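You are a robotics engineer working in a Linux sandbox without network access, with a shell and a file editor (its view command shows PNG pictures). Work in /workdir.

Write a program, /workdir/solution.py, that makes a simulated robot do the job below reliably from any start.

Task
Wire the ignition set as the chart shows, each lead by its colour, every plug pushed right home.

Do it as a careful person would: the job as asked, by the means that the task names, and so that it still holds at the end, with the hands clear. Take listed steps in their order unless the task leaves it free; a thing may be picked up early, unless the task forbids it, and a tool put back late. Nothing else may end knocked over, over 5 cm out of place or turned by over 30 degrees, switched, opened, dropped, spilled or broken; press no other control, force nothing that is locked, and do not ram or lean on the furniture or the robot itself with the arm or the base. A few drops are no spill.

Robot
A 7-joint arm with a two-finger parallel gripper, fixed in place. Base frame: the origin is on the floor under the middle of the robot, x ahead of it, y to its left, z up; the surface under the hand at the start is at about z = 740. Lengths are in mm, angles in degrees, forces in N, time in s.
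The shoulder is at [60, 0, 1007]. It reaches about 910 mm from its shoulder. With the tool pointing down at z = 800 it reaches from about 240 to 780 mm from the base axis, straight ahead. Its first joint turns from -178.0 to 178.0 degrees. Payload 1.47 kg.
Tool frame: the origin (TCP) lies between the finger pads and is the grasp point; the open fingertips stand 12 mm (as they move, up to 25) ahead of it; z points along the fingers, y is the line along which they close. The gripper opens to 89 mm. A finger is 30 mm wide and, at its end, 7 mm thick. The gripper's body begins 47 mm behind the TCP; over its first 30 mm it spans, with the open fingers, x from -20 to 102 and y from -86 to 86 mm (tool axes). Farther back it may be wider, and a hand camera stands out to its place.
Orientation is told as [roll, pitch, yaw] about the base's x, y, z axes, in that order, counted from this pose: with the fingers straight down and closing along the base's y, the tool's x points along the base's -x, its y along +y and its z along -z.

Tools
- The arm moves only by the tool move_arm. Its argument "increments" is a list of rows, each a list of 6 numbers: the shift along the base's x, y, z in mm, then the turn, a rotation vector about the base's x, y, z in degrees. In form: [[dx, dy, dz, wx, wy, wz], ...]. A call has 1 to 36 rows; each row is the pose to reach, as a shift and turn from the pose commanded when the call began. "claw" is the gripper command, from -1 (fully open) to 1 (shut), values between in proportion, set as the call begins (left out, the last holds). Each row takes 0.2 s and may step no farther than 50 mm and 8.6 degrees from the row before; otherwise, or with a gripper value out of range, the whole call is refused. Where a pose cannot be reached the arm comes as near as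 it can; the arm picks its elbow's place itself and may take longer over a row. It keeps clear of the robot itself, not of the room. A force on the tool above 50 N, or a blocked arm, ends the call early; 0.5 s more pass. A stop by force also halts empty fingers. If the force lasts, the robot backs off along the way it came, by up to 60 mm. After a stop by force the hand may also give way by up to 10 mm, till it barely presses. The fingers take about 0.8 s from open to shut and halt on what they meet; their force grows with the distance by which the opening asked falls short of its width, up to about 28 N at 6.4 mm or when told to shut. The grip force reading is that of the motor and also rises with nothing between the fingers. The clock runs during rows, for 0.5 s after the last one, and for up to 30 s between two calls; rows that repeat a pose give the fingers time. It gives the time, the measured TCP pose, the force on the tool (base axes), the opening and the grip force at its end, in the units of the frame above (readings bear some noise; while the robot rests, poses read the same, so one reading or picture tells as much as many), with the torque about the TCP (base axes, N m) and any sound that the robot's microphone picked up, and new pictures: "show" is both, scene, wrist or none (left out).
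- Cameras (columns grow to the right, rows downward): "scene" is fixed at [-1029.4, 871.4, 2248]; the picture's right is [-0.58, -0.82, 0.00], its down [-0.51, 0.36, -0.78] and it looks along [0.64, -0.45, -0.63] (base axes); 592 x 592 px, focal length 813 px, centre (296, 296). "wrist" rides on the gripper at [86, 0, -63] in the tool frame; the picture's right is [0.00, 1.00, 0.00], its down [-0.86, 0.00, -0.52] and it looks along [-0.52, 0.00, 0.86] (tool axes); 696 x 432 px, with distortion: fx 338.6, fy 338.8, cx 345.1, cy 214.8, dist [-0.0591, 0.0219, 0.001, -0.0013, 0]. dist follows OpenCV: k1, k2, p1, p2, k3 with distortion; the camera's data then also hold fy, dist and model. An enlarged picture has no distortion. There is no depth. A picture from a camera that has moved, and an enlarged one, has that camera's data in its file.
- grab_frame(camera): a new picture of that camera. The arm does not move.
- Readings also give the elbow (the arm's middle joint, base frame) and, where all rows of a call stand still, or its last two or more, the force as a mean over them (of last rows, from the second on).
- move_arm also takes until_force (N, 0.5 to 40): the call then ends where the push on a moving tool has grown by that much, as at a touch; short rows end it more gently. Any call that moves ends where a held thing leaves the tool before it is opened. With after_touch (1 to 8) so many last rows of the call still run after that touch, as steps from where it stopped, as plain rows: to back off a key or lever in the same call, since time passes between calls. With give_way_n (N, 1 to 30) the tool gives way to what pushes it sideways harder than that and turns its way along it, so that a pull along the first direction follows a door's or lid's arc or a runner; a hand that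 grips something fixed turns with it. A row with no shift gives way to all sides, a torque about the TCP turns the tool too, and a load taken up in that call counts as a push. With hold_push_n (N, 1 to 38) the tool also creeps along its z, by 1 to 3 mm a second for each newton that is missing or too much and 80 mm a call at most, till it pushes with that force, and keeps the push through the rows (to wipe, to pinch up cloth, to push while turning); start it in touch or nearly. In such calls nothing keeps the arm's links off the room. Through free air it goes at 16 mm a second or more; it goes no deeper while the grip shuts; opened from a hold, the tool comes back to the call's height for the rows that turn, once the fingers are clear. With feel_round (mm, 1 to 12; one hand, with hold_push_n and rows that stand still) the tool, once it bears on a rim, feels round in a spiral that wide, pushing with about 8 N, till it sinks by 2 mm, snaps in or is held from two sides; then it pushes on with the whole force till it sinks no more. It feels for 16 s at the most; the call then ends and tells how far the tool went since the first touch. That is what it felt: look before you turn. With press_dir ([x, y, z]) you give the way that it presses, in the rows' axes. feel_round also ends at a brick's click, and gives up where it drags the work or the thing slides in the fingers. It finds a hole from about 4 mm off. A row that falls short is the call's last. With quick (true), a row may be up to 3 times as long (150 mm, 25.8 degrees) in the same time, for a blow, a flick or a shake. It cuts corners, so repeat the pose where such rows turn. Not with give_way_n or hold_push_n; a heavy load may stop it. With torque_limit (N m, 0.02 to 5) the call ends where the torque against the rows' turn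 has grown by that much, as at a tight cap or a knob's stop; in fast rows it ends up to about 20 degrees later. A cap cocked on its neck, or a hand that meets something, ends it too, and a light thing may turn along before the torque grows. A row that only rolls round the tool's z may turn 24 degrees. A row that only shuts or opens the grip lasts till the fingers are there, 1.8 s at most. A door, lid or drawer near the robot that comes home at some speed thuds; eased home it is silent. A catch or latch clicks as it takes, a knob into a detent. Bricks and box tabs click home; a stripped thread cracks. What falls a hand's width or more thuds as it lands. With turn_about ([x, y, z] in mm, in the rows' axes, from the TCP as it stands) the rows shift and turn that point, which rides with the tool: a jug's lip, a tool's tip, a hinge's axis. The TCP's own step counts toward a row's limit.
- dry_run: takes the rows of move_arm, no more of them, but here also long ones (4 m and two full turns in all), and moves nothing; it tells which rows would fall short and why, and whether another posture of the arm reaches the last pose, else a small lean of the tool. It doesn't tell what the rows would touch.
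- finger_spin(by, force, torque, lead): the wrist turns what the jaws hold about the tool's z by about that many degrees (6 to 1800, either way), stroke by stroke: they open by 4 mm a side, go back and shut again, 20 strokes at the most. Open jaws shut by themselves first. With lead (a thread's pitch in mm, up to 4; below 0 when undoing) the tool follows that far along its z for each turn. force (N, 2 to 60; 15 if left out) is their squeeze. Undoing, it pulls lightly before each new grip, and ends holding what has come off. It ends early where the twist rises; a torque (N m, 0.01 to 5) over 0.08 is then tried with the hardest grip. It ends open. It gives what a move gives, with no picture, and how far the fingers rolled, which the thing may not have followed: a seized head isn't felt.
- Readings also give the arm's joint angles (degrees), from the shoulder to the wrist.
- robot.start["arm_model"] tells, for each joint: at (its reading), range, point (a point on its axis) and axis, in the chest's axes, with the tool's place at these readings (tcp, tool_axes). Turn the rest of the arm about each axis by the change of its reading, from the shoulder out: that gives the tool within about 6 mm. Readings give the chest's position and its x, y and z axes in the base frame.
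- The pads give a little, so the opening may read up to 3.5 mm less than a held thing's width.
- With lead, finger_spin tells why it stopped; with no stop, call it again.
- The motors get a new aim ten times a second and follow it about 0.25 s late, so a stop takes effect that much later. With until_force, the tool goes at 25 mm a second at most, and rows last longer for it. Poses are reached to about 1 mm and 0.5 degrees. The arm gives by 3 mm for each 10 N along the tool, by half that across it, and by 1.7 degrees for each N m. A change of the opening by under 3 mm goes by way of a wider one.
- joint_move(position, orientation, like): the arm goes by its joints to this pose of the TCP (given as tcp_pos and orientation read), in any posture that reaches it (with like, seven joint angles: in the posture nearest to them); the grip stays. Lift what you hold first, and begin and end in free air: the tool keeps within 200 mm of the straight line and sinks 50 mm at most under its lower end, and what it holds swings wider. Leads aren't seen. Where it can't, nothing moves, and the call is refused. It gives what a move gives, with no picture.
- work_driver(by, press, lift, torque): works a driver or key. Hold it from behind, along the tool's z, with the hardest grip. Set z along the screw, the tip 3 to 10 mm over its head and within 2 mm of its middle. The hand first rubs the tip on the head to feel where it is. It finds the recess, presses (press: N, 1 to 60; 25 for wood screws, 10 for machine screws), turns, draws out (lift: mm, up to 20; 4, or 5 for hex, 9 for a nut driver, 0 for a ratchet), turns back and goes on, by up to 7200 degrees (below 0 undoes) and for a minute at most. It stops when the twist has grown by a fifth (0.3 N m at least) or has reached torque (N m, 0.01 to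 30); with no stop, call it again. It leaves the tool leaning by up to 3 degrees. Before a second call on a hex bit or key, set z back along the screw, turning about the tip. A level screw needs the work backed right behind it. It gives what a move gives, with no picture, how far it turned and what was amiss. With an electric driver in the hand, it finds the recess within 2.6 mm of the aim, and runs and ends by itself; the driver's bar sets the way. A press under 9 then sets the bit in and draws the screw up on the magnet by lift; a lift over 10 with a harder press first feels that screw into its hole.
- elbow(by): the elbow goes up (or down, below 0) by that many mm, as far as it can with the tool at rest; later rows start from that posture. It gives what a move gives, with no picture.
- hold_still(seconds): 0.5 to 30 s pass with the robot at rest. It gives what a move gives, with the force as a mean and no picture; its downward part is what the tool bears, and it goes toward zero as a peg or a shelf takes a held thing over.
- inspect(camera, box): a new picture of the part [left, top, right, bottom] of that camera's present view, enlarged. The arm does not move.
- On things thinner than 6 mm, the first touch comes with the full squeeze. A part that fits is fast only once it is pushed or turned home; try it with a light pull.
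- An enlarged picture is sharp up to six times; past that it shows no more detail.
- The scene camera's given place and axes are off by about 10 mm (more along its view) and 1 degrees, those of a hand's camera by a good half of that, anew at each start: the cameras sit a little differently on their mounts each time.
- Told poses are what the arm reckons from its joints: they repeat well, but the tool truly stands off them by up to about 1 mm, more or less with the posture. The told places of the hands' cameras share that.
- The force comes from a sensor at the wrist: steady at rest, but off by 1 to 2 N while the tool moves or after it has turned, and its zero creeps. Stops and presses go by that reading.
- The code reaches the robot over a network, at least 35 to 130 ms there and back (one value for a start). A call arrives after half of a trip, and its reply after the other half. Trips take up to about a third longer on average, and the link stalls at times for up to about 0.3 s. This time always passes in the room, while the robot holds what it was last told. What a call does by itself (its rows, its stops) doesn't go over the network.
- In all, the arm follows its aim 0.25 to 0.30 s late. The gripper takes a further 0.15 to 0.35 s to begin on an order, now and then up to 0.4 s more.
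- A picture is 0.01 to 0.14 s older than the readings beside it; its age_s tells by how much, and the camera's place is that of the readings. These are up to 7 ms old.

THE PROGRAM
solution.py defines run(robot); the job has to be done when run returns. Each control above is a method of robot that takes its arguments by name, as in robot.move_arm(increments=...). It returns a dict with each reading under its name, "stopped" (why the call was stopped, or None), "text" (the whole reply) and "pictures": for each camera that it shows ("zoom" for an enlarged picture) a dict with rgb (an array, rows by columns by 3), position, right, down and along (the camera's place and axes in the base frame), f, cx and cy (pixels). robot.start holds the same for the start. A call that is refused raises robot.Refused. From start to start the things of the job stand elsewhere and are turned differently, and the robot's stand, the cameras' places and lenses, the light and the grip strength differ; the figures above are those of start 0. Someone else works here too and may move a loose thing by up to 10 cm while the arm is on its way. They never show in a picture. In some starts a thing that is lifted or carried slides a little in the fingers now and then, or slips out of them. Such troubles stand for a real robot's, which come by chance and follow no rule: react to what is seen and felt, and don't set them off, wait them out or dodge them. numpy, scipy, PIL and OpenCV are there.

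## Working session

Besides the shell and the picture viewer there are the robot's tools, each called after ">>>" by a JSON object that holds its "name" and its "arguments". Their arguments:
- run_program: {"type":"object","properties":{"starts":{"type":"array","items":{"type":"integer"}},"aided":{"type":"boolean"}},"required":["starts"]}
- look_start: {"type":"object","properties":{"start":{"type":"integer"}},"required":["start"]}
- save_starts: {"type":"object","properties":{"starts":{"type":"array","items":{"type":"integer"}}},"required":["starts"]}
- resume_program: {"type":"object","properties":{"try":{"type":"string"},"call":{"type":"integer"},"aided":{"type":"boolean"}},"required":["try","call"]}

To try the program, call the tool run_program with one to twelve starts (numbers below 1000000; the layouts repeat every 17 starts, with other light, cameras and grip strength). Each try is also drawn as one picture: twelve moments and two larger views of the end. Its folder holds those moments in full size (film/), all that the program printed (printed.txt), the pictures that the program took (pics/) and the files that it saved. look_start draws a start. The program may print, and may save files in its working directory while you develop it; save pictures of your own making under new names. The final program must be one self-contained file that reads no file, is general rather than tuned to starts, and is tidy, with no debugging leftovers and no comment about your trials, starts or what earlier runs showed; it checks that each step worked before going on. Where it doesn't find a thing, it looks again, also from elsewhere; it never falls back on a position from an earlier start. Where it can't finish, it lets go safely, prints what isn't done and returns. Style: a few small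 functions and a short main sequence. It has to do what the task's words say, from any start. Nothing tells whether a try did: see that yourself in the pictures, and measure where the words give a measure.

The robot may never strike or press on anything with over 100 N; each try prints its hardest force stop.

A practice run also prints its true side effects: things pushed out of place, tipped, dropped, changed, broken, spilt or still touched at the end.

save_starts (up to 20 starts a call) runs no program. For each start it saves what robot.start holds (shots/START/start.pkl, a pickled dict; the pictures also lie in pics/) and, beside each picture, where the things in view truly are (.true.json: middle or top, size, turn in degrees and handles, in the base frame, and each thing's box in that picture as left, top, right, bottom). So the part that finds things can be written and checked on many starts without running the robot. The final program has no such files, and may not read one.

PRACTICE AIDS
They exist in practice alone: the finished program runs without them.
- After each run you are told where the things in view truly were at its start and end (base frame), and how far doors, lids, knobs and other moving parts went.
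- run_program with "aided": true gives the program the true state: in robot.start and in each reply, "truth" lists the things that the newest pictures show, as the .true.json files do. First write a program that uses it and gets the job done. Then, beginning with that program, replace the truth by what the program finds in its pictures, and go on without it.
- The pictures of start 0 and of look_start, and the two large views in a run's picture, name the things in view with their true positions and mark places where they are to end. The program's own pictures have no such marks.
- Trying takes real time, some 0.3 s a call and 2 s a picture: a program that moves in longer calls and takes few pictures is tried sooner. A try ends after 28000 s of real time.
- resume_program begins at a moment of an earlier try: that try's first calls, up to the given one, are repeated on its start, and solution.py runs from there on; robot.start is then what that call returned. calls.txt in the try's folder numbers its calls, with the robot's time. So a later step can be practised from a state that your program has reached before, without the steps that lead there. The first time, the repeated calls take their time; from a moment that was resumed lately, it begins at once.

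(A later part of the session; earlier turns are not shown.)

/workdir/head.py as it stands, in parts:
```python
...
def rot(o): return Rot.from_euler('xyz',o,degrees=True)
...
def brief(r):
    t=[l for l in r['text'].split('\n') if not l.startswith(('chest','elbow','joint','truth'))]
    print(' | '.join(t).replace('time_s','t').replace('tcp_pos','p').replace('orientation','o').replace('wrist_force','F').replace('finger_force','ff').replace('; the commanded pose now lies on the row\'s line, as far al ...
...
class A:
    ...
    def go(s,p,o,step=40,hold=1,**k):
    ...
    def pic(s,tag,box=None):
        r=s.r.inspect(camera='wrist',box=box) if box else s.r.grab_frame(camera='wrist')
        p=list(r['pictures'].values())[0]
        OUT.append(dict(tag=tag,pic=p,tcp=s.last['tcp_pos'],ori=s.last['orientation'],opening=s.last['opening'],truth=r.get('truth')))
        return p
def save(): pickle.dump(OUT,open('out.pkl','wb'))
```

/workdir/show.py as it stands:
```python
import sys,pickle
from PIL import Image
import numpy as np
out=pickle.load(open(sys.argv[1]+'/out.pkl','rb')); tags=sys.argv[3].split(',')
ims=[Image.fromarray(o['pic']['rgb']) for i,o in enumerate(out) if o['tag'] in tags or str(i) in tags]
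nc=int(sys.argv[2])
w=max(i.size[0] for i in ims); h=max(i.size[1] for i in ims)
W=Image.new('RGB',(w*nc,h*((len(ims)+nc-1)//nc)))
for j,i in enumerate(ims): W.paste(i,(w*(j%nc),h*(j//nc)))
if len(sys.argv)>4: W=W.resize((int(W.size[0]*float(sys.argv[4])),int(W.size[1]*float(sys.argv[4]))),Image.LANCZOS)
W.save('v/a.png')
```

View /workdir/v/a.png

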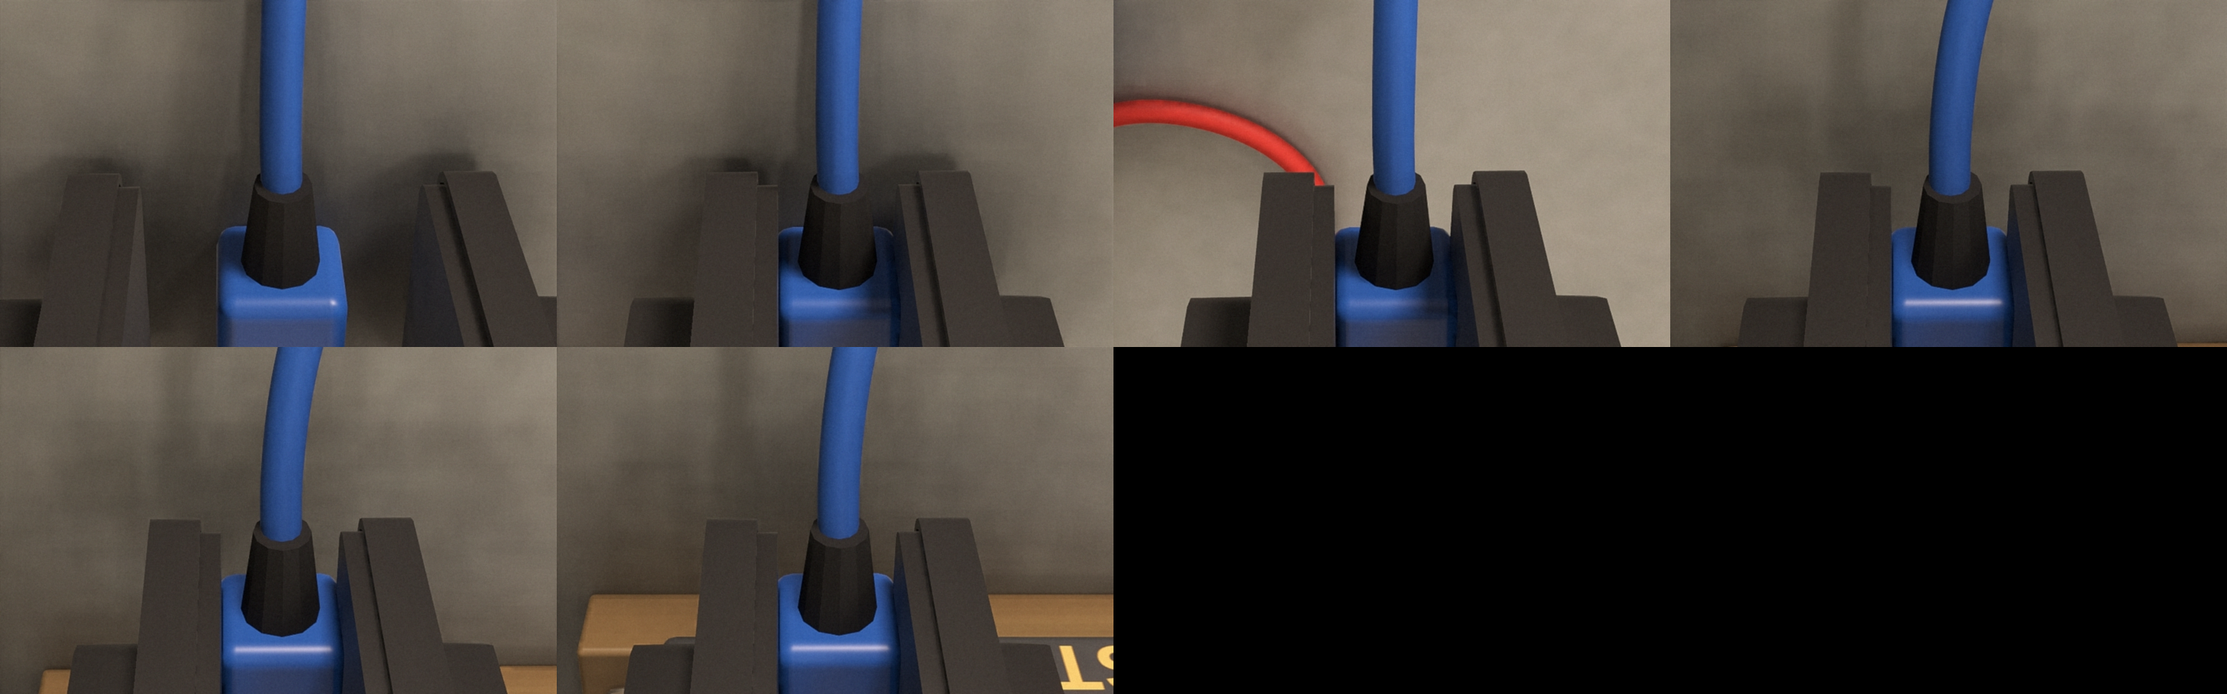

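```bash
cd /workdir; d=runs/005_start3; tail -22 $d/calls.txt | head -8; cat head.py > solution.py; cat >> solution.py <<'EOF'
def tr(r,name='blue plug'):
    print('   ',[(t['centre'],t['yaw'],t['tilt']) for t in r['truth'] if t['name']==name])
def run(robot):
    a=A(robot); Z=[260,265,440,377]
    a.go([404,189.8,795.5],[0,0,0],step=20,hold=2); a.pic('z',Z); a.pic('w')
    a.go([396,189.8,795.5],[0,0,0],step=20,hold=2); a.pic('z',Z)
    a.go([412,189.8,795.5],[0,0,0],step=20,hold=2); a.pic('z',Z)
    r=robot.move_arm(increments=[[0,0,0,0,0,0]]*20,hold_push_n=15,press_dir=[1,0,0]); brief(r)
    r=robot.move_arm(increments=[[0,0,0,0,0,0]]*10,hold_push_n=20,press_dir=[1,0,0]); brief(r)
    a.pic('z',Z); tr(robot.grab_frame(camera='wrist'))
    r=robot.move_arm(increments=[[0,0,0,0,0,0]]*2); brief(r)
    for i in range(14):
        r=robot.move_arm(increments=[[-2,0,0,0,0,0]]*3); brief(r)
    a.pic('z',Z); tr(robot.grab_frame(camera='wrist'))
    save()
EOF
```

```text
12 15.5 s inspect
13 15.7 s grab_frame
14 17.1 s move_arm
15 17.2 s inspect
16 18.5 s move_arm
17 19.8 s move_arm
18 21.1 s move_arm
19 22.4 s move_arm
```

>>> {"name": "resume_program", "arguments": {"try": "runs/005_start3", "call": 11, "aided": true}}

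```text
start 3: the program ran to its end; ended at 47 s after 28 calls; force stops 0; side effects: ign blue lead a is still touched; picture: runs/006_start3/film.png
truly, at the start (base frame, mm): red lead middle [536.0, 316.0, 743.0]; red plug middle [647.0, 355.0, 746.0], turned -79.0 degrees; red plug middle [657.0, 304.0, 746.0], turned -79.0 degrees; blue lead middle [324.0, 259.0, 743.0]; blue plug middle [422.0, 328.0, 746.0], turned -67.0 degrees; blue plug middle [442.0, 280.0, 747.0], turned -67.0 degrees; yellow lead middle [345.0, -267.0, 743.0]; yellow plug middle [464.0, -282.0, 746.0], turned -110.0 degrees; yellow plug middle [446.0, -331.0, 746.0], turned -110.0 degrees; green lead middle [397.0, -228.0, 747.0]; green plug middle [549.0, -273.0, 746.0], turned -97.0 degrees; wiring chart middle [702.0, -2.0, 873.0], turned -93.0 degrees
truly, at the end (base frame, mm): red lead middle [536.0, 316.0, 743.0]; red plug middle [647.0, 355.0, 746.0], turned -79.0 degrees; red plug middle [657.0, 304.0, 746.0], turned -79.0 degrees; blue lead middle [322.0, 235.0, 749.0]; blue plug middle [414.0, 189.0, 776.0], turned -90.0 degrees; blue plug middle [442.0, 280.0, 746.0], turned -67.0 degrees; yellow lead middle [345.0, -267.0, 743.0]; yellow plug middle [464.0, -282.0, 746.0], turned -110.0 degrees; yellow plug middle [446.0, -331.0, 746.0], turned -110.0 degrees; green lead middle [397.0, -228.0, 747.0]; green plug middle [549.0, -273.0, 746.0], turned -97.0 degrees; wiring chart middle [702.0, -2.0, 873.0], turned -93.0 degrees; brown mailer right inner wall middle [398.0, 536.0, 741.0], turned to -0.0 degrees (shut 90.0, open 0.0); brake pad box middle [530.0, 520.0, 749.0], turned 3.0 degrees; brown mailer right wall top middle [398.0, 570.0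, 741.0], turned to -0.0 degrees (shut 90.0, open 0.0); brown mailer right outer wall middle [398.0, 605.0, 741.0], turned to -0.0 degrees (shut 90.0, open 0.0)
truly, parts that move: brown mailer right inner wall turns from 90 (shut) to 0 (open) degrees: -0 at the start, -0 to -0 on the way, -0 at the end; brown mailer right wall top turns from 90 (shut) to 0 (open) degrees: -0 at the start, -0 to -0 on the way, -0 at the end; brown mailer right outer wall turns from 90 (shut) to 0 (open) degrees: -0 at the start, -0 to -0 on the way, -0 at the end; brown mailer right back ear turns from 90 (shut) to 0 (open) degrees: 0 at the start, 0 to 0 on the way, 0 at the end
13.1 | ff: 27.8
t: 30.0 | p: [424.9, 190.2, 795.5] | o: [-0.4, 0.7, 0.4] | F: [-17.2, -3.8, 11.6] | mean force: [-17.46, -3.71, 11.58] | moment: [-0.07, 0.12, -0.15] | opening: 13.1 | ff: 27.6
t: 31.3 | p: [424.8, 190.1, 795.4] | o: [-0.3, 0.6, 0.4] | F: [-12.4, -1.9, 8.9] | mean force: [-12.73, -2.08, 8.87] | moment: [-0.04, 0.13, -0.09] | opening: 13.1 | ff: 27.9
t: 32.5 | p: [424.8, 190.1, 795.4] | o: [-0.2, 0.4, 0.4] | F: [-9.7, -1.6, 7.4] | mean force: [-9.82, -1.6, 7.36] | moment: [-0.04, 0.11, -0.07] | opening: 13.1 | ff: 27.9
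t: 33.8 | p: [424.6, 190.1, 795.3] | o: [-0.1, 0.2, 0.3] | F: [-4.7, -1.2, 4.5] | mean force: [-4.96, -1.27, 4.67] | moment: [-0.02, 0.02, -0.06] | opening: 13.1 | ff: 27.8
t: 35.1 | p: [424.6, 190.1, 795.2] | o: [-0.1, 0.0, 0.3] | F: [-1.9, -1.1, 3.3] | mean force: [-2.07, -1.15, 3.16] | moment: [-0.02, 0.03, -0.05] | opening: 13.1 | ff: 28.1
t: 36.5 | p: [424.4, 190.0, 795.1] | o: [0.0, -0.2, 0.3] | F: [3.3, 0.7, 0.7] | mean force: [3.1, 0.55, 0.6] | moment: [0.02, -0.05, 0.0] | opening: 13.1 | ff: 27.8
t: 37.8 | p: [424.4, 190.0, 795.1] | o: [0.1, -0.3, 0.3] | F: [7.5, 1.9, -3.7] | mean force: [7.44, 1.8, -3.73] | moment: [0.03, -0.05, 0.03] | opening: 13.1 | ff: 27.8
t: 39.0 | p: [422.2, 189.6, 795.3] | o: [0.1, -0.4, 0.3] | F: [8.5, 2.1, -4.0] | mean force: [8.87, 2.04, -4.16] | moment: [0.03, -0.05, 0.05] | opening: 13.1 | ff: 28.2
t: 40.4 | p: [418.2, 189.7, 795.2] | o: [0.0, -0.2, 0.4] | F: [3.5, 0.6, -1.5] | mean force: [8.07, 2.06, -3.63] | moment: [0.04, -0.01, 0.03] | opening: 13.1 | ff: 27.5
t: 41.6 | p: [414.7, 189.5, 795.1] | o: [-0.1, 0.0, 0.3] | F: [0.2, -0.1, -0.1] | mean force: [0.14, -0.05, -0.11] | moment: [0.02, 0.04, 0.01] | opening: 12.8 | ff: 27.9 | heard: pop
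t: 43.0 | p: [412.3, 189.9, 795.2] | o: [-0.1, 0.0, 0.3] | F: [0.1, 0.0, -0.2] | mean force: [0.05, -0.02, -0.19] | moment: [0.0, 0.01, 0.01] | opening: 12.8 | ff: 27.4
t: 44.3 | p: [410.2, 189.7, 795.2] | o: [-0.1, 0.0, 0.3] | F: [0.3, 0.0, -0.2] | mean force: [0.22, 0.04, -0.18] | moment: [-0.01, 0.04, -0.01] | opening: 12.8 | ff: 27.7
t: 45.5 | p: [408.9, 189.5, 795.4] | o: [-0.1, 0.0, 0.3] | F: [0.1, -0.1, -0.2] | mean force: [0.15, -0.04, -0.08] | moment: [0.01, 0.01, 0.0] | opening: 12.8 | ff: 27.6
t: 46.9 | p: [406.5, 189.3, 795.0] | o: [-0.1, 0.0, 0.3] | F: [0.1, -0.1, -0.4] | mean force: [0.15, -0.03, -0.3] | moment: [0.02, 0.02, 0.0] | opening: 12.8 | ff: 28.5
    [([414.0, 189.0, 776.0], -90.0, 91), ([442.0, 280.0, 746.0], -67.0, 90)]
```

```bash
cd /workdir; d=$(ls -d runs/* | tail -1); cat $d/printed.txt | cut -c1-360; python3 show.py $d 2 z,w
```

```text
t: 16.7 | p: [404.2, 189.8, 795.1] | o: [-0.1, 0.0, 0.3] | F: [0.1, -0.1, 0.0] | mean force: [0.08, -0.16, 0.0] | moment: [0.02, 0.02, 0.0] | opening: 12.8 | ff: 28.1
t: 18.3 | p: [396.2, 189.8, 794.9] | o: [-0.1, 0.0, 0.3] | F: [0.4, -0.1, -0.2] | mean force: [0.21, -0.11, -0.12] | moment: [0.02, 0.05, 0.01] | opening: 12.8 | ff: 27.8
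t: 19.7 | p: [411.7, 189.9, 794.7] | o: [-0.1, 0.0, 0.3] | F: [0.0, -0.1, -0.1] | mean force: [0.24, -0.15, -0.21] | moment: [0.01, 0.0, 0.0] | opening: 12.8 | ff: 27.7
t: 24.6 | p: [424.8, 190.1, 795.6] | o: [-0.3, 0.6, 0.4] | F: [-15.5, -2.3, 10.5] | mean force: [-12.48, -2.89, 9.03] | moment: [-0.06, 0.07, -0.13] | opening: 13.1 | ff: 28.1 | heard: snap
t: 27.2 | p: [424.9, 190.2, 795.5] | o: [-0.5, 0.8, 0.4] | F: [-19.9, -3.8, 12.8] | mean force: [-19.54, -3.83, 12.72] | moment: [-0.1, 0.11, -0.17] | opening: 13.1 | ff: 27.9
    [([432.0, 190.0, 776.0], -90.0, 90), ([442.0, 280.0, 747.0], -67.0, 90)]
t: 28.7 | p: [424.9, 190.2, 795.5] | o: [-0.5, 0.8, 0.4] | F: [-19.8, -3.8, 12.8] | mean force: [-19.85, -3.85, 12.77] | moment: [-0.11, 0.13, -0.17] | opening: 13.1 | ff: 27.8
t: 30.0 | p: [424.9, 190.2, 795.5] | o: [-0.4, 0.7, 0.4] | F: [-17.2, -3.8, 11.6] | mean force: [-17.46, -3.71, 11.58] | moment: [-0.07, 0.12, -0.15] | opening: 13.1 | ff: 27.6
t: 31.3 | p: [424.8, 190.1, 795.4] | o: [-0.3, 0.6, 0.4] | F: [-12.4, -1.9, 8.9] | mean force: [-12.73, -2.08, 8.87] | moment: [-0.04, 0.13, -0.09] | opening: 13.1 | ff: 27.9
t: 32.5 | p: [424.8, 190.1, 795.4] | o: [-0.2, 0.4, 0.4] | F: [-9.7, -1.6, 7.4] | mean force: [-9.82, -1.6, 7.36] | moment: [-0.04, 0.11, -0.07] | opening: 13.1 | ff: 27.9
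t: 33.8 | p: [424.6, 190.1, 795.3] | o: [-0.1, 0.2, 0.3] | F: [-4.7, -1.2, 4.5] | mean force: [-4.96, -1.27, 4.67] | moment: [-0.02, 0.02, -0.06] | opening: 13.1 | ff: 27.8
t: 35.1 | p: [424.6, 190.1, 795.2] | o: [-0.1, 0.0, 0.3] | F: [-1.9, -1.1, 3.3] | mean force: [-2.07, -1.15, 3.16] | moment: [-0.02, 0.03, -0.05] | opening: 13.1 | ff: 28.1
t: 36.5 | p: [424.4, 190.0, 795.1] | o: [0.0, -0.2, 0.3] | F: [3.3, 0.7, 0.7] | mean force: [3.1, 0.55, 0.6] | moment: [0.02, -0.05, 0.0] | opening: 13.1 | ff: 27.8
t: 37.8 | p: [424.4, 190.0, 795.1] | o: [0.1, -0.3, 0.3] | F: [7.5, 1.9, -3.7] | mean force: [7.44, 1.8, -3.73] | moment: [0.03, -0.05, 0.03] | opening: 13.1 | ff: 27.8
t: 39.0 | p: [422.2, 189.6, 795.3] | o: [0.1, -0.4, 0.3] | F: [8.5, 2.1, -4.0] | mean force: [8.87, 2.04, -4.16] | moment: [0.03, -0.05, 0.05] | opening: 13.1 | ff: 28.2
t: 40.4 | p: [418.2, 189.7, 795.2] | o: [0.0, -0.2, 0.4] | F: [3.5, 0.6, -1.5] | mean force: [8.07, 2.06, -3.63] | moment: [0.04, -0.01, 0.03] | opening: 13.1 | ff: 27.5
t: 41.6 | p: [414.7, 189.5, 795.1] | o: [-0.1, 0.0, 0.3] | F: [0.2, -0.1, -0.1] | mean force: [0.14, -0.05, -0.11] | moment: [0.02, 0.04, 0.01] | opening: 12.8 | ff: 27.9 | heard: pop
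t: 43.0 | p: [412.3, 189.9, 795.2] | o: [-0.1, 0.0, 0.3] | F: [0.1, 0.0, -0.2] | mean force: [0.05, -0.02, -0.19] | moment: [0.0, 0.01, 0.01] | opening: 12.8 | ff: 27.4
t: 44.3 | p: [410.2, 189.7, 795.2] | o: [-0.1, 0.0, 0.3] | F: [0.3, 0.0, -0.2] | mean force: [0.22, 0.04, -0.18] | moment: [-0.01, 0.04, -0.01] | opening: 12.8 | ff: 27.7
t: 45.5 | p: [408.9, 189.5, 795.4] | o: [-0.1, 0.0, 0.3] | F: [0.1, -0.1, -0.2] | mean force: [0.15, -0.04, -0.08] | moment: [0.01, 0.01, 0.0] | opening: 12.8 | ff: 27.6
t: 46.9 | p: [406.5, 189.3, 795.0] | o: [-0.1, 0.0, 0.3] | F: [0.1, -0.1, -0.4] | mean force: [0.15, -0.03, -0.3] | moment: [0.02, 0.02, 0.0] | opening: 12.8 | ff: 28.5
    [([414.0, 189.0, 776.0], -90.0, 91), ([442.0, 280.0, 746.0], -67.0, 90)]
```

View /workdir/v/a.png

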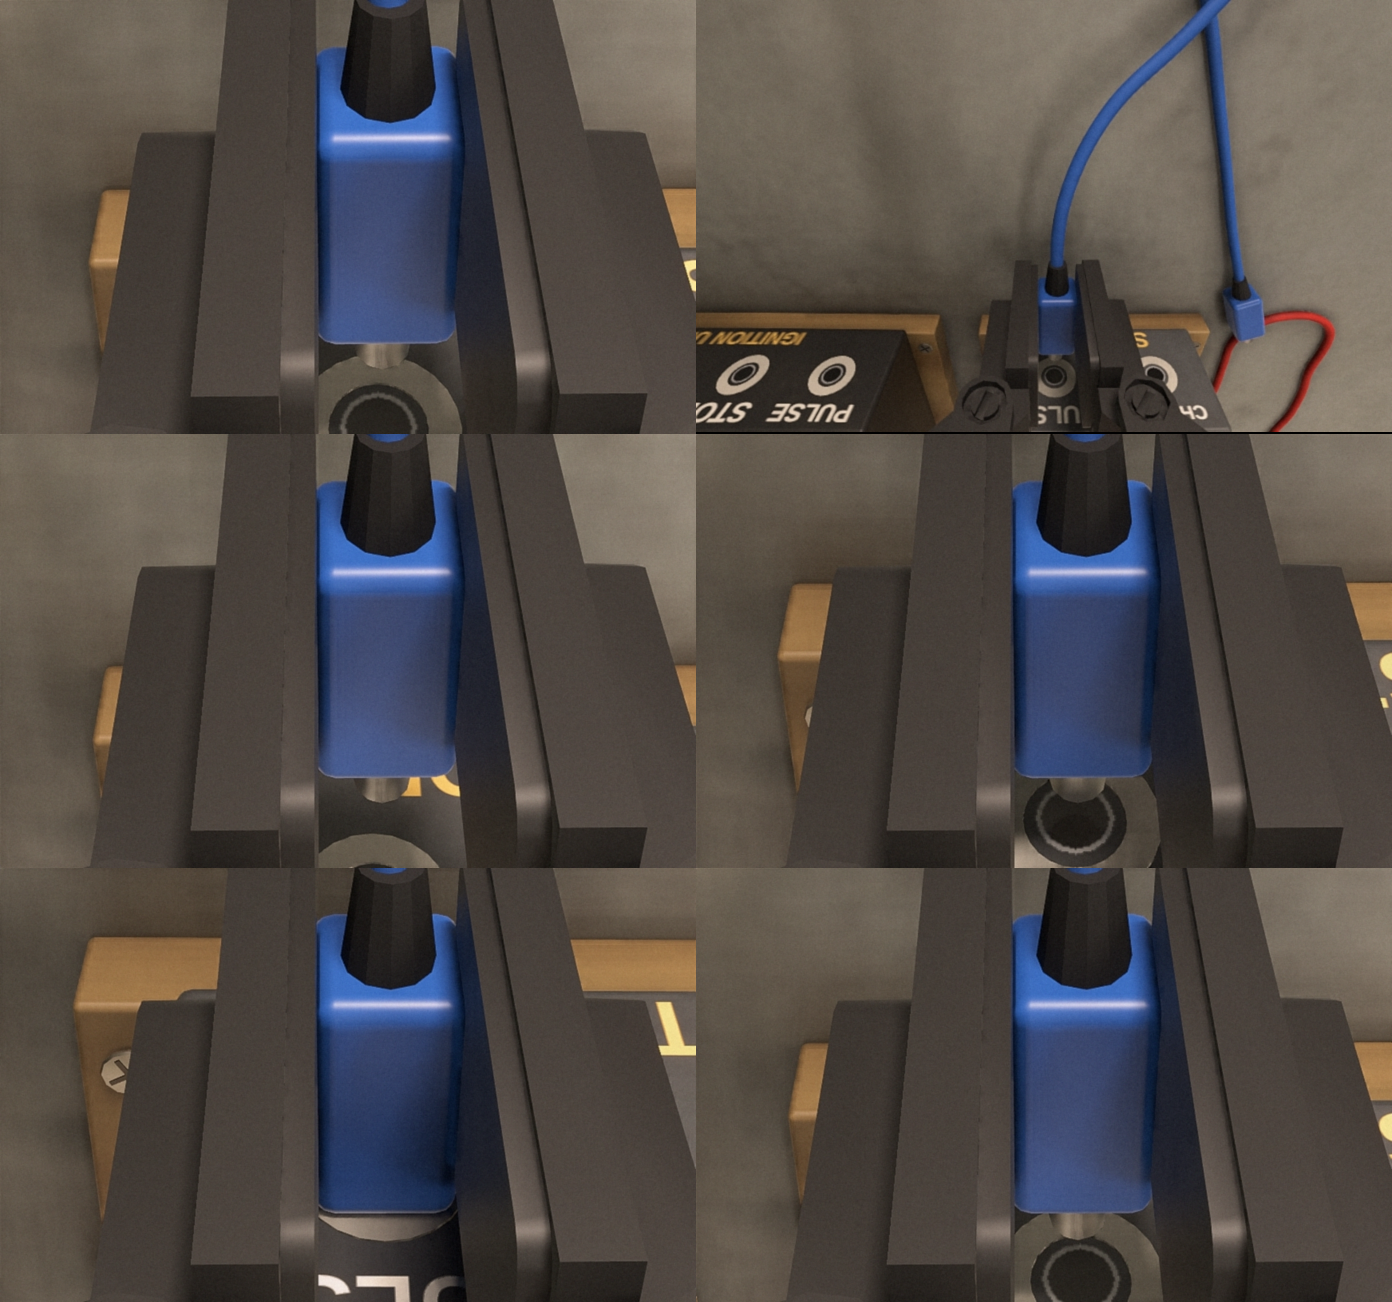

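```bash
cd /workdir; cat head.py > solution.py; cat >> solution.py <<'EOF'
def run(robot):
    a=A(robot); Z=[260,265,440,377]
    def short(r): print('     ',r['tcp_pos'],r['wrist_force'],r['time_s'],r['stopped'],{k:v for k,v in r.items() if k not in ('text','pictures','truth','tcp_pos','wrist_force','time_s','stopped','orientation','moment','opening','finger_force','joint angles','elbow','chest position','chest axes','mean force') and 'joints allow' not in k})
    def back():
        p=np.array(a.last['tcp_pos']); 
        r=robot.move_arm(increments=[[-3*i,0,0,0,0,0] for i in range(1,11)]); a.last=r; a.p=np.array(r['tcp_pos']); a.R=rot(r['orientation']); print('   back',r.get('heard'),r['tcp_pos'])
    import io,contextlib
    for dy,dz,feel in [(1,0,0),(1.7,0,0),(2.5,0,0),(0,1,0),(0,2,0),(0,-1.5,0),(0,-2.5,0),(3,0,5),(0,3,5),(0,-3,5)]:
        with contextlib.redirect_stdout(io.StringIO()):
            r=a.go([410,189.8+dy,795+dz],[0,0,0],step=20,hold=2)
        print(dy,dz,r['tcp_pos'])
        if feel: a.last=robot.move_arm(increments=[[0,0,0,0,0,0]]*10,hold_push_n=15,press_dir=[1,0,0],feel_round=feel)
        else: a.last=robot.move_arm(increments=[[0,0,0,0,0,0]]*20,hold_push_n=14,press_dir=[1,0,0])
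        short(a.last); back()
    a.pic('z',Z)
    r=robot.dry_run(increments=[[0,0,100,0,0,0],[0,-400,100,0,0,0],[0,-600,100,0,0,0],[400,-600,100,0,0,0]]); print(r)
    r=robot.dry_run(increments=[[0,0,100,0,0,0]]); print(r)
    save()
EOF
```

```text
(no output)
```

>>> {"name": "resume_program", "arguments": {"try": "runs/005_start3", "call": 11}}

```text
start 3: the program ran to its end; ended at 103 s after 33 calls; force stops 0; side effects: ign blue lead a is still touched; picture: runs/007_start3/film.png
truly, at the start (base frame, mm): red lead middle [536.0, 316.0, 743.0]; red plug middle [647.0, 355.0, 746.0], turned -79.0 degrees; red plug middle [657.0, 304.0, 746.0], turned -79.0 degrees; blue lead middle [324.0, 259.0, 743.0]; blue plug middle [422.0, 328.0, 746.0], turned -67.0 degrees; blue plug middle [442.0, 280.0, 747.0], turned -67.0 degrees; yellow lead middle [345.0, -267.0, 743.0]; yellow plug middle [464.0, -282.0, 746.0], turned -110.0 degrees; yellow plug middle [446.0, -331.0, 746.0], turned -110.0 degrees; green lead middle [397.0, -228.0, 747.0]; green plug middle [549.0, -273.0, 746.0], turned -97.0 degrees; wiring chart middle [702.0, -2.0, 873.0], turned -93.0 degrees
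truly, at the end (base frame, mm): red lead middle [536.0, 316.0, 743.0]; red plug middle [647.0, 355.0, 746.0], turned -79.0 degrees; red plug middle [657.0, 304.0, 746.0], turned -79.0 degrees; blue lead middle [318.0, 241.0, 750.0]; blue plug middle [402.0, 190.0, 776.0], turned -90.0 degrees; blue plug middle [442.0, 280.0, 746.0], turned -67.0 degrees; yellow lead middle [345.0, -267.0, 743.0]; yellow plug middle [464.0, -282.0, 746.0], turned -110.0 degrees; yellow plug middle [446.0, -331.0, 746.0], turned -110.0 degrees; green lead middle [397.0, -228.0, 747.0]; green plug middle [549.0, -273.0, 746.0], turned -97.0 degrees; brown mailer right inner wall middle [398.0, 536.0, 741.0], turned to -0.0 degrees (shut 90.0, open 0.0); wiring chart middle [702.0, -2.0, 873.0], turned -93.0 degrees; brake pad box middle [530.0, 520.0, 749.0], turned 3.0 degrees; brown mailer right wall top middle [398.0, 570.0, 741.0], turned to -0.0 degrees (shut 90.0, open 0.0); brown mailer right outer wall middle [398.0, 605.0, 741.0], turned to -0.0 degrees (shut 90.0, open 0.0)
truly, parts that move: brown mailer right inner wall turns from 90 (shut) to 0 (open) degrees: -0 at the start, -0 to -0 on the way, -0 at the end; brown mailer right wall top turns from 90 (shut) to 0 (open) degrees: -0 at the start, -0 to -0 on the way, -0 at the end; brown mailer right outer wall turns from 90 (shut) to 0 (open) degrees: -0 at the start, -0 to -0 on the way, -0 at the end
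 [410.1, 191.4, 794.4]
      [424.9, 190.2, 795.6] [-15.5, -6.2, 11.2] 30.1 None {'heard': 'snap'}
   back pop [401.0, 190.7, 794.6]
2.5 0 [410.4, 192.7, 794.4]
      [417.2, 191.3, 794.3] [-12.9, -4.6, 5.3] 38.8 None {}
   back None [393.5, 192.3, 794.8]
0 1 [410.0, 190.0, 795.9]
      [424.8, 189.8, 795.2] [-14.2, -1.4, 7.2] 47.5 None {'heard': 'snap'}
   back pop [400.9, 189.2, 795.2]
0 2 [411.1, 190.1, 797.5]
      [424.9, 190.0, 795.9] [-13.7, -1.3, 2.0] 56.1 None {'heard': 'snap'}
   back pop [402.9, 190.0, 797.0]
0 -1.5 [409.7, 189.7, 793.4]
      [416.7, 190.2, 793.4] [-14.9, -1.7, 5.3] 64.8 None {}
   back None [393.4, 189.5, 793.9]
0 -2.5 [410.1, 190.1, 792.1]
      [415.9, 190.1, 791.5] [-12.9, -0.8, 3.8] 73.6 None {}
   back None [393.4, 190.2, 792.4]
3 0 [410.0, 192.8, 794.5]
      [425.7, 190.8, 796.1] [-0.8, 0.0, 0.3] 81.4 stopped in row 10: it sank and bears again, or is held from two sides; the commanded pose is now the measured one {'the tool went since the first touch': [9.2, -1.2, 2.1], 'heard': 'snap', 'stopped in row 10': 'it sank and bears again, or is held from two sides; the commanded pose is now the measured one'}
   back pop [395.9, 191.0, 796.0]
0 3 [409.6, 189.7, 797.9]
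      [425.6, 190.0, 796.6] [-0.7, 0.3, -0.1] 89.3 stopped in row 10: it sank and bears again, or is held from two sides; the commanded pose is now the measured one {'the tool went since the first touch': [6.8, 0.1, 0.7], 'heard': 'snap', 'stopped in row 10': 'it sank and bears again, or is held from two sides; the commanded pose is now the measured one'}
   back pop [396.0, 189.5, 796.2]
0 -3 [409.5, 190.2, 792.6]
      [425.7, 190.4, 796.5] [-1.0, -0.4, 0.2] 99.8 stopped in row 10: it sank and bears again, or is held from two sides; the commanded pose is now the measured one {'the tool went since the first touch': [9.9, -0.2, 4.9], 'heard': 'snap', 'stopped in row 10': 'it sank and bears again, or is held from two sides; the commanded pose is now the measured one'}
   back pop [396.3, 190.7, 796.4]
{'stopped': None, 'text': 'would fall short: row 3, 4 (row 3: joint 7 at its end (1 is at the shoulder); short by 64.0 mm and 0.0 degrees; no clear posture reaches the last pose from here)', 'would fall short': 'row 3, 4 (row 3: joint 7 at its end (1 is at the shoulder); short by 64.0 mm and 0.0 degrees; no clear posture reaches the last pose from here)', 'pictures': {}}
{'stopped': None, 'text': 'every row is in reach', 'every row is in reach': '', 'pictures': {}}
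```

```bash
cd /workdir; d=$(ls -d runs/* | tail -1); cat $d/printed.txt | cut -c1-1200
```

```text
1 0 [409.5, 191.0, 794.7]
      [424.8, 189.9, 795.5] [-16.1, -5.0, 11.6] 21.4 None {'heard': 'snap'}
   back pop [401.1, 191.0, 794.4]
1.7 0 [410.1, 191.4, 794.4]
      [424.9, 190.2, 795.6] [-15.5, -6.2, 11.2] 30.1 None {'heard': 'snap'}
   back pop [401.0, 190.7, 794.6]
2.5 0 [410.4, 192.7, 794.4]
      [417.2, 191.3, 794.3] [-12.9, -4.6, 5.3] 38.8 None {}
   back None [393.5, 192.3, 794.8]
0 1 [410.0, 190.0, 795.9]
      [424.8, 189.8, 795.2] [-14.2, -1.4, 7.2] 47.5 None {'heard': 'snap'}
   back pop [400.9, 189.2, 795.2]
0 2 [411.1, 190.1, 797.5]
      [424.9, 190.0, 795.9] [-13.7, -1.3, 2.0] 56.1 None {'heard': 'snap'}
   back pop [402.9, 190.0, 797.0]
0 -1.5 [409.7, 189.7, 793.4]
      [416.7, 190.2, 793.4] [-14.9, -1.7, 5.3] 64.8 None {}
   back None [393.4, 189.5, 793.9]
0 -2.5 [410.1, 190.1, 792.1]
      [415.9, 190.1, 791.5] [-12.9, -0.8, 3.8] 73.6 None {}
   back None [393.4, 190.2, 792.4]
3 0 [410.0, 192.8, 794.5]
      [425.7, 190.8, 796.1] [-0.8, 0.0, 0.3] 81.4 stopped in row 10: it sank and bears again, or is held from two sides; the commanded pose is now the measured one {'the tool went since the first touch': [9.2, -1.2, 2.1], 'heard': 'snap', 'stopped in row 10': 'it sank and bears again, or is held from two sides; the commanded pose is now the measured one'}
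   back pop [395.9, 191.0, 796.0]
0 3 [409.6, 189.7, 797.9]
      [425.6, 190.0, 796.6] [-0.7, 0.3, -0.1] 89.3 stopped in row 10: it sank and bears again, or is held from two sides; the commanded pose is now the measured one {'the tool went since the first touch': [6.8, 0.1, 0.7], 'heard': 'snap', 'stopped in row 10': 'it sank and bears again, or is held from two sides; the commanded pose is now the measured one'}
   back pop [396.0, 189.5, 796.2]
0 -3 [409.5, 190.2, 792.6]
      [425.7, 190.4, 796.5] [-1.0, -0.4, 0.2] 99.8 stopped in row 10: it sank and bears again, or is held from two sides; the commanded pose is now the measured one {'the tool went since the first touch': [9.9, -0.2, 4.9], 'heard': 'snap', 'stopped in row 10': 'it sank and bears again, or is held from two sides; the commanded pose is now the measured one'}
   back pop [396.3, 190.7, 796.4]
{'stopped': None, 'text': 'would fall short: row 3, 4 (row 3: joint 7 at its end (1 is at the shoulder); short by 64.0 mm and 0.0 degrees; no clear posture reaches the last pose from here)', 'would fall short': 'row 3, 4 (row 3: joint 7 at its end (1 is at the shoulder); short by 64.0 mm and 0.0 degrees; no clear posture reaches the last pose from here)', 'pictures': {}}
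{'stopped': None, 'text': 'every row is in reach', 'every row is in reach': '', 'pictures': {}}
```

```bash
cd /workdir
cat > core.py <<'EOF'
import itertools

import cv2
import numpy as np
from scipy.optimize import least_squares
from scipy.spatial.transform import Rotation

UP = np.array([0.0, 0.0, 1.0])
SHOULDER = np.array([60.0, 0.0, 0.0])
SOCKET_Z = 776.0


def heading(yaw):
    return np.array([np.cos(np.radians(yaw)), np.sin(np.radians(yaw)), 0.0])


def bearing(v):
    return np.degrees(np.arctan2(v[1], v[0]))


def wrap(angle):
    return (angle + 180) % 360 - 180


def turn(yaw, tilt=0.0, roll=0.0):
    return Rotation.from_euler("xyz", [roll, -tilt, yaw], degrees=True)


class View:
    def __init__(self, picture, mount):
        self.picture, self.rgb = picture, picture["rgb"]
        axes = Rotation.from_matrix(np.array([picture[k] for k in ("right", "down", "along")]).T)
        self.eye = picture["position"] + axes.apply(mount[:3])
        self.axes = (axes * Rotation.from_rotvec(mount[3:], degrees=True)).as_matrix()
        self.focal = np.array([picture["f"], picture.get("fy", picture["f"])])
        self.middle = np.array([picture["cx"], picture["cy"]])
        self.dist = np.array(picture.get("dist", np.zeros(5)), float)

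    def pixels(self, points):
        q = (np.asarray(points) - self.eye) @ self.axes
        x, y = (np.clip(q[..., i] / np.maximum(q[..., 2], 1e-3), -2, 2) for i in (0, 1))
        k1, k2, p1, p2, k3 = self.dist
        r = x * x + y * y
        g = 1 + r * (k1 + r * (k2 + r * k3))
        bent = [x * g + 2 * p1 * x * y + p2 * (r + 2 * x * x), y * g + 2 * p2 * x * y + p1 * (r + 2 * y * y)]
        return np.stack(bent, -1) * self.focal + self.middle

    def at_height(self, pixels, z):
        flat = ((np.asarray(pixels, float) - self.middle) / self.focal).reshape(-1, 1, 2)
        flat = cv2.undistortPoints(flat, np.eye(3), self.dist).reshape(-1, 2)
        rays = np.c_[flat, np.ones(len(flat))] @ self.axes.T
        return self.eye + rays * (z - self.eye[2]) / np.minimum(rays[:, 2:], -1e-3)

    def patch(self, centre, across, down, half, step, image=None):
        a, b = (np.arange(-h, h + step / 2, step) for h in half)
        at = self.pixels(centre + a[None, :, None] * across + b[:, None, None] * down).astype(np.float32)
        return cv2.remap(self.rgb if image is None else image, at[..., 0], at[..., 1], cv2.INTER_LINEAR)


def ring_candidates(view):
    grey = cv2.GaussianBlur(view.rgb.min(axis=2), (0, 0), 0.8)
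    found = []
    for level in range(40, 220, 12):
        outlines, tree = cv2.findContours((grey > level).astype(np.uint8), cv2.RETR_CCOMP, cv2.CHAIN_APPROX_NONE)
        for i, outline in enumerate(outlines):
            if tree[0, i, 2] < 0 or not 30 < len(outline) < 600:
                continue
            middle, size, _ = cv2.fitEllipse(outline)
            if abs(cv2.contourArea(outline) / (np.pi * size[0] * size[1] / 4 + 1e-6) - 1) > 0.05:
                continue
            point = view.at_height(middle, SOCKET_Z)[0]
            width = max(size) * (point - view.eye) @ view.axes[:, 2] / view.focal[0]
            if 13.5 < width < 22 and all(np.linalg.norm(point - p) > 8 for p in found):
                found.append(point)
    return found
EOF
cat core.py > solution.py; cat >> solution.py <<'EOF'
import pickle
OUT=[]
class Arm:
    def __init__(s,robot): s.robot=robot; s.now=robot.start; s.mount=np.zeros(6)
    def pose(s): return np.array(s.now['tcp_pos']),Rotation.from_euler('xyz',s.now['orientation'],degrees=True)
    def move(s,p,R,speed=40,**k):
        p0,R0=s.pose(); d=np.r_[p-p0,(R*R0.inv()).as_rotvec(degrees=True)]
        n=int(max(1,np.ceil(np.linalg.norm(d[:3])/speed),np.ceil(np.linalg.norm(d[3:])/8)))
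        s.now=s.robot.move_arm(increments=[list(d*min(1,(i+1)/n)) for i in range(n+2)],**k)
        print('move',np.round(s.pose()[0]-p,1),s.now['joint angles'],s.now['stopped'])
    def swing(s,p,R,br):
        az=bearing(p-SHOULDER)
        like=[az+br*25,25,-br*35,110,br*25,65,br*160]
        try:
            s.now=s.robot.joint_move(position=list(p),orientation=list(R.as_euler('xyz',degrees=True)),like=like)
            print('swing',br,round(wrap(R.as_euler('xyz',degrees=True)[2]-az)),np.round(s.pose()[0]-p,1),s.now['joint angles'],s.now['stopped'],s.now['time_s'])
        except s.robot.Refused as e: print('refused',e)
    def look(s,tag,box=None):
        r=s.robot.inspect(camera='wrist',box=box) if box else s.robot.grab_frame(camera='wrist')
        p=list(r['pictures'].values())[0]
        OUT.append(dict(tag=tag,pic=p,tcp=s.now['tcp_pos'],ori=s.now['orientation'],opening=s.now['opening'],truth=r.get('truth')))
        return View(p,s.mount)
def find_unit(pts):
    for a,b in itertools.permutations(pts,2):
        if abs(np.linalg.norm(b-a)-108)<8:
            n=np.cross(b-a,UP)
            if n@(a-SHOULDER)>0 and all(min(np.linalg.norm(a+(b-a)*t-p) for p in pts)<5 for t in (1/3,2/3)):
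                return (a+b)/2,bearing(n)
def run(robot):
    a=Arm(robot); p,R=a.pose(); p[2]=1100; a.move(p,R,claw=1)
    u=None
    for az in sorted((40,0,-40),key=lambda z:abs(z-bearing(p-SHOULDER))):
        if u is None and not OUT: a.swing(SHOULDER+340*heading(az)+1060*UP,turn(az,20),-1)
        a.move(SHOULDER+340*heading(az)+930*UP,turn(az,20))
        pts=ring_candidates(a.look('find',[0,50,348,266]))+ring_candidates(a.look('find',[348,50,696,266]))
        u=find_unit(pts); print(az,len(pts),u)
        if u: break
    if u:
        c,yaw=u; n=heading(yaw); l=heading(yaw+90); c[2]=0
        for x,y,z,dyaw,t in [(-70,0,950,0,30),(-40,-100,880,-20,0),(-50,-100,820,-25,20),(-50,20,810,0,0),(-50,130,810,0,0),(-60,160,830,20,20),(-50,160,880,-25,0)]:
            a.move(c+x*n+y*l+z*UP,turn(yaw+dyaw,t)); a.look('cal')
        for y,br in ((330,-1),(-330,1)):
            p=c-30*n+y*l; r=np.linalg.norm(p-SHOULDER); p=SHOULDER+(p-SHOULDER)*min(1,640/r)
            a.move(c-80*n+np.sign(y)*100*l+1050*UP,turn(yaw))
            a.swing(p+1050*UP,turn(yaw,-10),br); a.move(p+1020*UP,turn(yaw,-10)); a.look('side')
    pickle.dump(dict(out=OUT,u=u),open('out.pkl','wb'))
EOF
```

```text
(no output)
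```

>>> {"name": "run_program", "arguments": {"starts": [0,12], "aided": true}}

```text
start 0: the program ran to its end; ended at 11 s after 11 calls; force stops 0; side effects: none; picture: runs/008_start0/film.png
truly, at the start (base frame, mm): red lead middle [480.0, 258.0, 743.0]; red plug middle [578.0, 273.0, 746.0], turned -67.0 degrees; red plug middle [599.0, 225.0, 746.0], turned -67.0 degrees; blue lead middle [285.0, 221.0, 743.0]; blue plug middle [401.0, 249.0, 746.0], turned -89.0 degrees; blue plug middle [402.0, 197.0, 746.0], turned -89.0 degrees; yellow lead middle [327.0, -418.0, 743.0]; yellow plug middle [444.0, -394.0, 746.0], turned -91.0 degrees; yellow plug middle [443.0, -446.0, 746.0], turned -91.0 degrees; green lead middle [343.0, -306.0, 745.0]; brake pad box middle [480.0, 420.0, 749.0], turned 3.0 degrees; brown mailer right inner wall middle [348.0, 436.0, 741.0], turned to -0.0 degrees (shut 90.0, open 0.0); brown mailer right wall top middle [348.0, 470.0, 741.0], turned to -0.0 degrees (shut 90.0, open 0.0); brown mailer right back ear middle [430.0, 517.0, 741.0], turned to 0.0 degrees (shut 90.0, open 0.0); brown mailer right lid wing middle [512.0, 525.0, 741.0], turned to 0.0 degrees (shut 90.0, open 0.0); brown mailer right outer wall middle [348.0, 505.0, 741.0], turned to -0.0 degrees (shut 90.0, open 0.0)
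truly, at the end (base frame, mm): red lead middle [480.0, 258.0, 743.0]; red plug middle [578.0, 273.0, 746.0], turned -67.0 degrees; red plug middle [599.0, 225.0, 746.0], turned -67.0 degrees; blue lead middle [285.0, 221.0, 743.0]; blue plug middle [401.0, 249.0, 746.0], turned -89.0 degrees; blue plug middle [402.0, 197.0, 746.0], turned -89.0 degrees; yellow lead middle [327.0, -418.0, 743.0]; yellow plug middle [444.0, -394.0, 746.0], turned -91.0 degrees; yellow plug middle [443.0, -446.0, 746.0], turned -91.0 degrees; green lead middle [343.0, -306.0, 745.0]; green plug middle [491.0, -316.0, 746.0], turned -97.0 degrees; wiring chart middle [708.0, -67.0, 873.0], turned -73.0 degrees
truly, parts that move: brown mailer right inner wall turns from 90 (shut) to 0 (open) degrees: -0 at the start, -0 to -0 on the way, -0 at the end; brown mailer right wall top turns from 90 (shut) to 0 (open) degrees: -0 at the start, -0 to -0 on the way, -0 at the end; brown mailer right back ear turns from 90 (shut) to 0 (open) degrees: 0 at the start, 0 to 0 on the way, 0 at the end; brown mailer right lid wing turns from 90 (shut) to 0 (open) degrees: 0 at the start, 0 to 0 on the way, 0 at the end; brown mailer right outer wall turns from 90 (shut) to 0 (open) degrees: -0 at the start, -0 to -0 on the way, -0 at the end; brown mailer right front ear turns from 90 (shut) to 0 (open) degrees: -0 at the start, -0 to -0 on the way, -0 at the end
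move [-0.4  0.2  0.3] [29.3, 1.3, 4.8, 93.6, 0.1, 85.1, -145.9] None
swing -1 0 [-0.2 -0.1 -0.5] [68.5, -48.1, -20.5, 144.5, -21.7, 62.7, -161.3] None 3.5
move [-0.2  0.7  0.4] [65.0, -41.7, -26.6, 161.9, -29.0, 39.5, -158.6] None
40 1 None
move [ 0.2 -1.2  0.6] [35.2, -45.8, -36.9, 160.8, -39.6, 43.9, -151.4] None
0 6 None
move [-0.4  0.5 -0.2] [5.0, -51.8, -45.0, 159.9, -49.7, 50.3, -143.6] None
-40 3 None

start 12: the program ran to its end; ended at 11 s after 11 calls; force stops 0; side effects: none; picture: runs/008_start12/film.png
truly, at the start (base frame, mm): red lead middle [117.0, 440.0, 742.0]; red plug middle [135.0, 559.0, 746.0], turned -21.0 degrees; red plug middle [184.0, 541.0, 746.0], turned -21.0 degrees; blue lead middle [215.0, 413.0, 743.0]; blue plug middle [267.0, 521.0, 746.0], turned -39.0 degrees; blue plug middle [308.0, 489.0, 746.0], turned -39.0 degrees; yellow lead middle [761.0, 142.0, 743.0]; yellow plug middle [842.0, 233.0, 746.0], turned -60.0 degrees; yellow plug middle [868.0, 188.0, 746.0], turned -60.0 degrees; green lead middle [627.0, 95.0, 745.0]; green plug middle [762.0, 188.0, 746.0], turned -50.0 degrees
truly, at the end (base frame, mm): red lead middle [117.0, 440.0, 742.0]; red plug middle [135.0, 559.0, 746.0], turned -21.0 degrees; red plug middle [184.0, 541.0, 746.0], turned -21.0 degrees; blue lead middle [215.0, 413.0, 743.0]; blue plug middle [267.0, 521.0, 746.0], turned -39.0 degrees; blue plug middle [308.0, 489.0, 746.0], turned -39.0 degrees; yellow lead middle [761.0, 142.0, 743.0]; yellow plug middle [868.0, 188.0, 746.0], turned -60.0 degrees; green lead middle [627.0, 95.0, 745.0]; green plug middle [762.0, 188.0, 746.0], turned -50.0 degrees
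move [-0.1 -0.3  0.3] [68.1, -36.7, -35.0, 120.3, -20.1, 91.0, -141.6] None
swing -1 0 [-0.1 -0.5  0.2] [38.5, -50.8, -26.8, 143.3, -29.0, 66.5, -155.1] None 2.6
move [-0.3  0.8 -0.2] [34.5, -45.7, -36.1, 161.3, -39.3, 43.1, -151.2] None
0 1 None
move [ 0.4 -0.1  0.6] [64.4, -41.6, -26.3, 162.1, -28.7, 39.2, -159.5] None
40 6 None
move [-0.1 -0.2 -1. ] [7.5, -53.2, -46.8, 159.4, -52.1, 52.2, -141.7] None
-40 0 None
```

```bash
cd /workdir; for d in $(ls -d runs/* | tail -2); do cat $d/printed.txt | cut -c1-300; done; sed -i "s/^out=pickle.load(open(sys.argv\[1\]+'\/out.pkl','rb')); /out=pickle.load(open(sys.argv[1]+'\/out.pkl','rb')); out=out['out'] if isinstance(out,dict) else out; /" show.py; python3 show.py $d 3 find,cal,side 0.7
```

```text
move [-0.4  0.2  0.3] [29.3, 1.3, 4.8, 93.6, 0.1, 85.1, -145.9] None
swing -1 0 [-0.2 -0.1 -0.5] [68.5, -48.1, -20.5, 144.5, -21.7, 62.7, -161.3] None 3.5
move [-0.2  0.7  0.4] [65.0, -41.7, -26.6, 161.9, -29.0, 39.5, -158.6] None
40 1 None
move [ 0.2 -1.2  0.6] [35.2, -45.8, -36.9, 160.8, -39.6, 43.9, -151.4] None
0 6 None
move [-0.4  0.5 -0.2] [5.0, -51.8, -45.0, 159.9, -49.7, 50.3, -143.6] None
-40 3 None
move [-0.1 -0.3  0.3] [68.1, -36.7, -35.0, 120.3, -20.1, 91.0, -141.6] None
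swing -1 0 [-0.1 -0.5  0.2] [38.5, -50.8, -26.8, 143.3, -29.0, 66.5, -155.1] None 2.6
move [-0.3  0.8 -0.2] [34.5, -45.7, -36.1, 161.3, -39.3, 43.1, -151.2] None
0 1 None
move [ 0.4 -0.1  0.6] [64.4, -41.6, -26.3, 162.1, -28.7, 39.2, -159.5] None
40 6 None
move [-0.1 -0.2 -1. ] [7.5, -53.2, -46.8, 159.4, -52.1, 52.2, -141.7] None
-40 0 None
```

View /workdir/v/a.png

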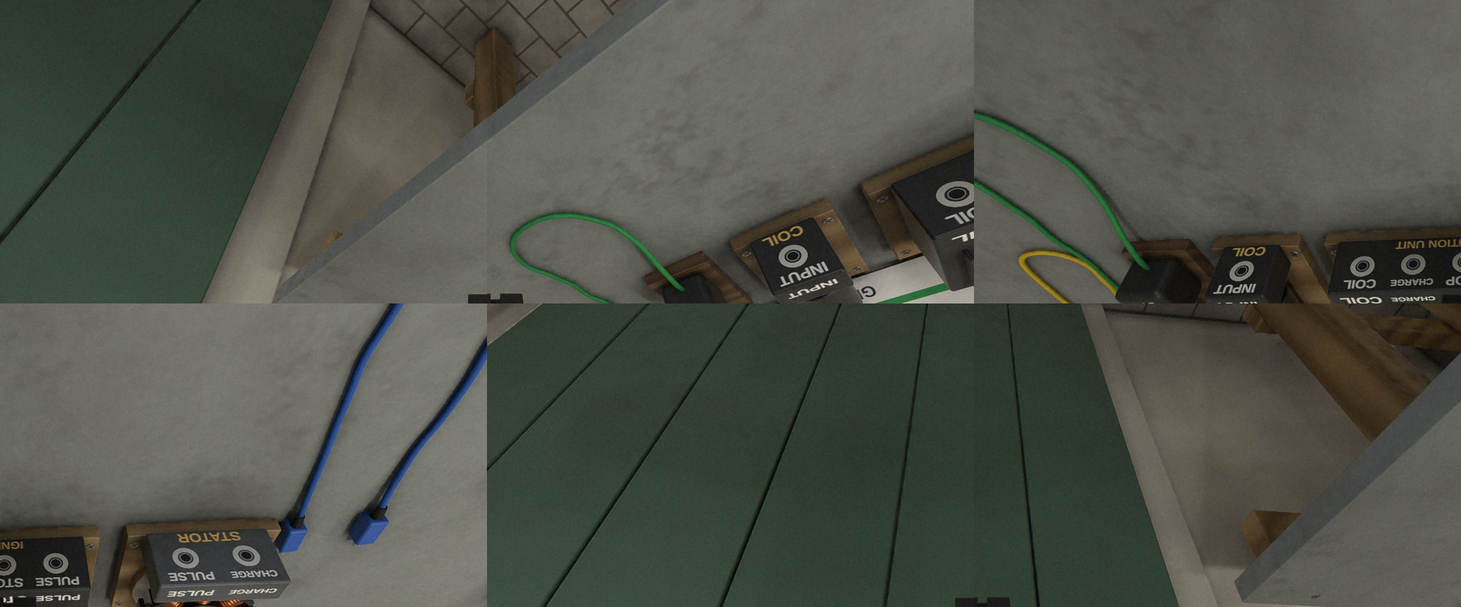

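```bash
cd /workdir; python3 - <<'EOF'
s=open('solution.py').read()
s=s.replace("pts=ring_candidates(a.look('find',[0,50,348,266]))+ring_candidates(a.look('find',[348,50,696,266]))","pts=ring_candidates(a.look('find'))")
s=s.replace("grey = cv2.GaussianBlur(view.rgb.min(axis=2), (0, 0), 0.8)","grey = cv2.resize(view.rgb.min(axis=2), None, fx=3, fy=3, interpolation=cv2.INTER_CUBIC)")
s=s.replace("not 30 < len(outline) < 600","not 50 < len(outline) < 600")
s=s.replace("view.at_height(middle, SOCKET_Z)[0]","view.at_height((np.array(middle) - 1) / 3, SOCKET_Z)[0]").replace("width = max(size) *","width = max(size) / 3 *")
s=s.replace("930*UP,turn(az,20))","900*UP,turn(az,25))")
open('solution.py','w').write(s)
EOF
```

```text
(no output)
```

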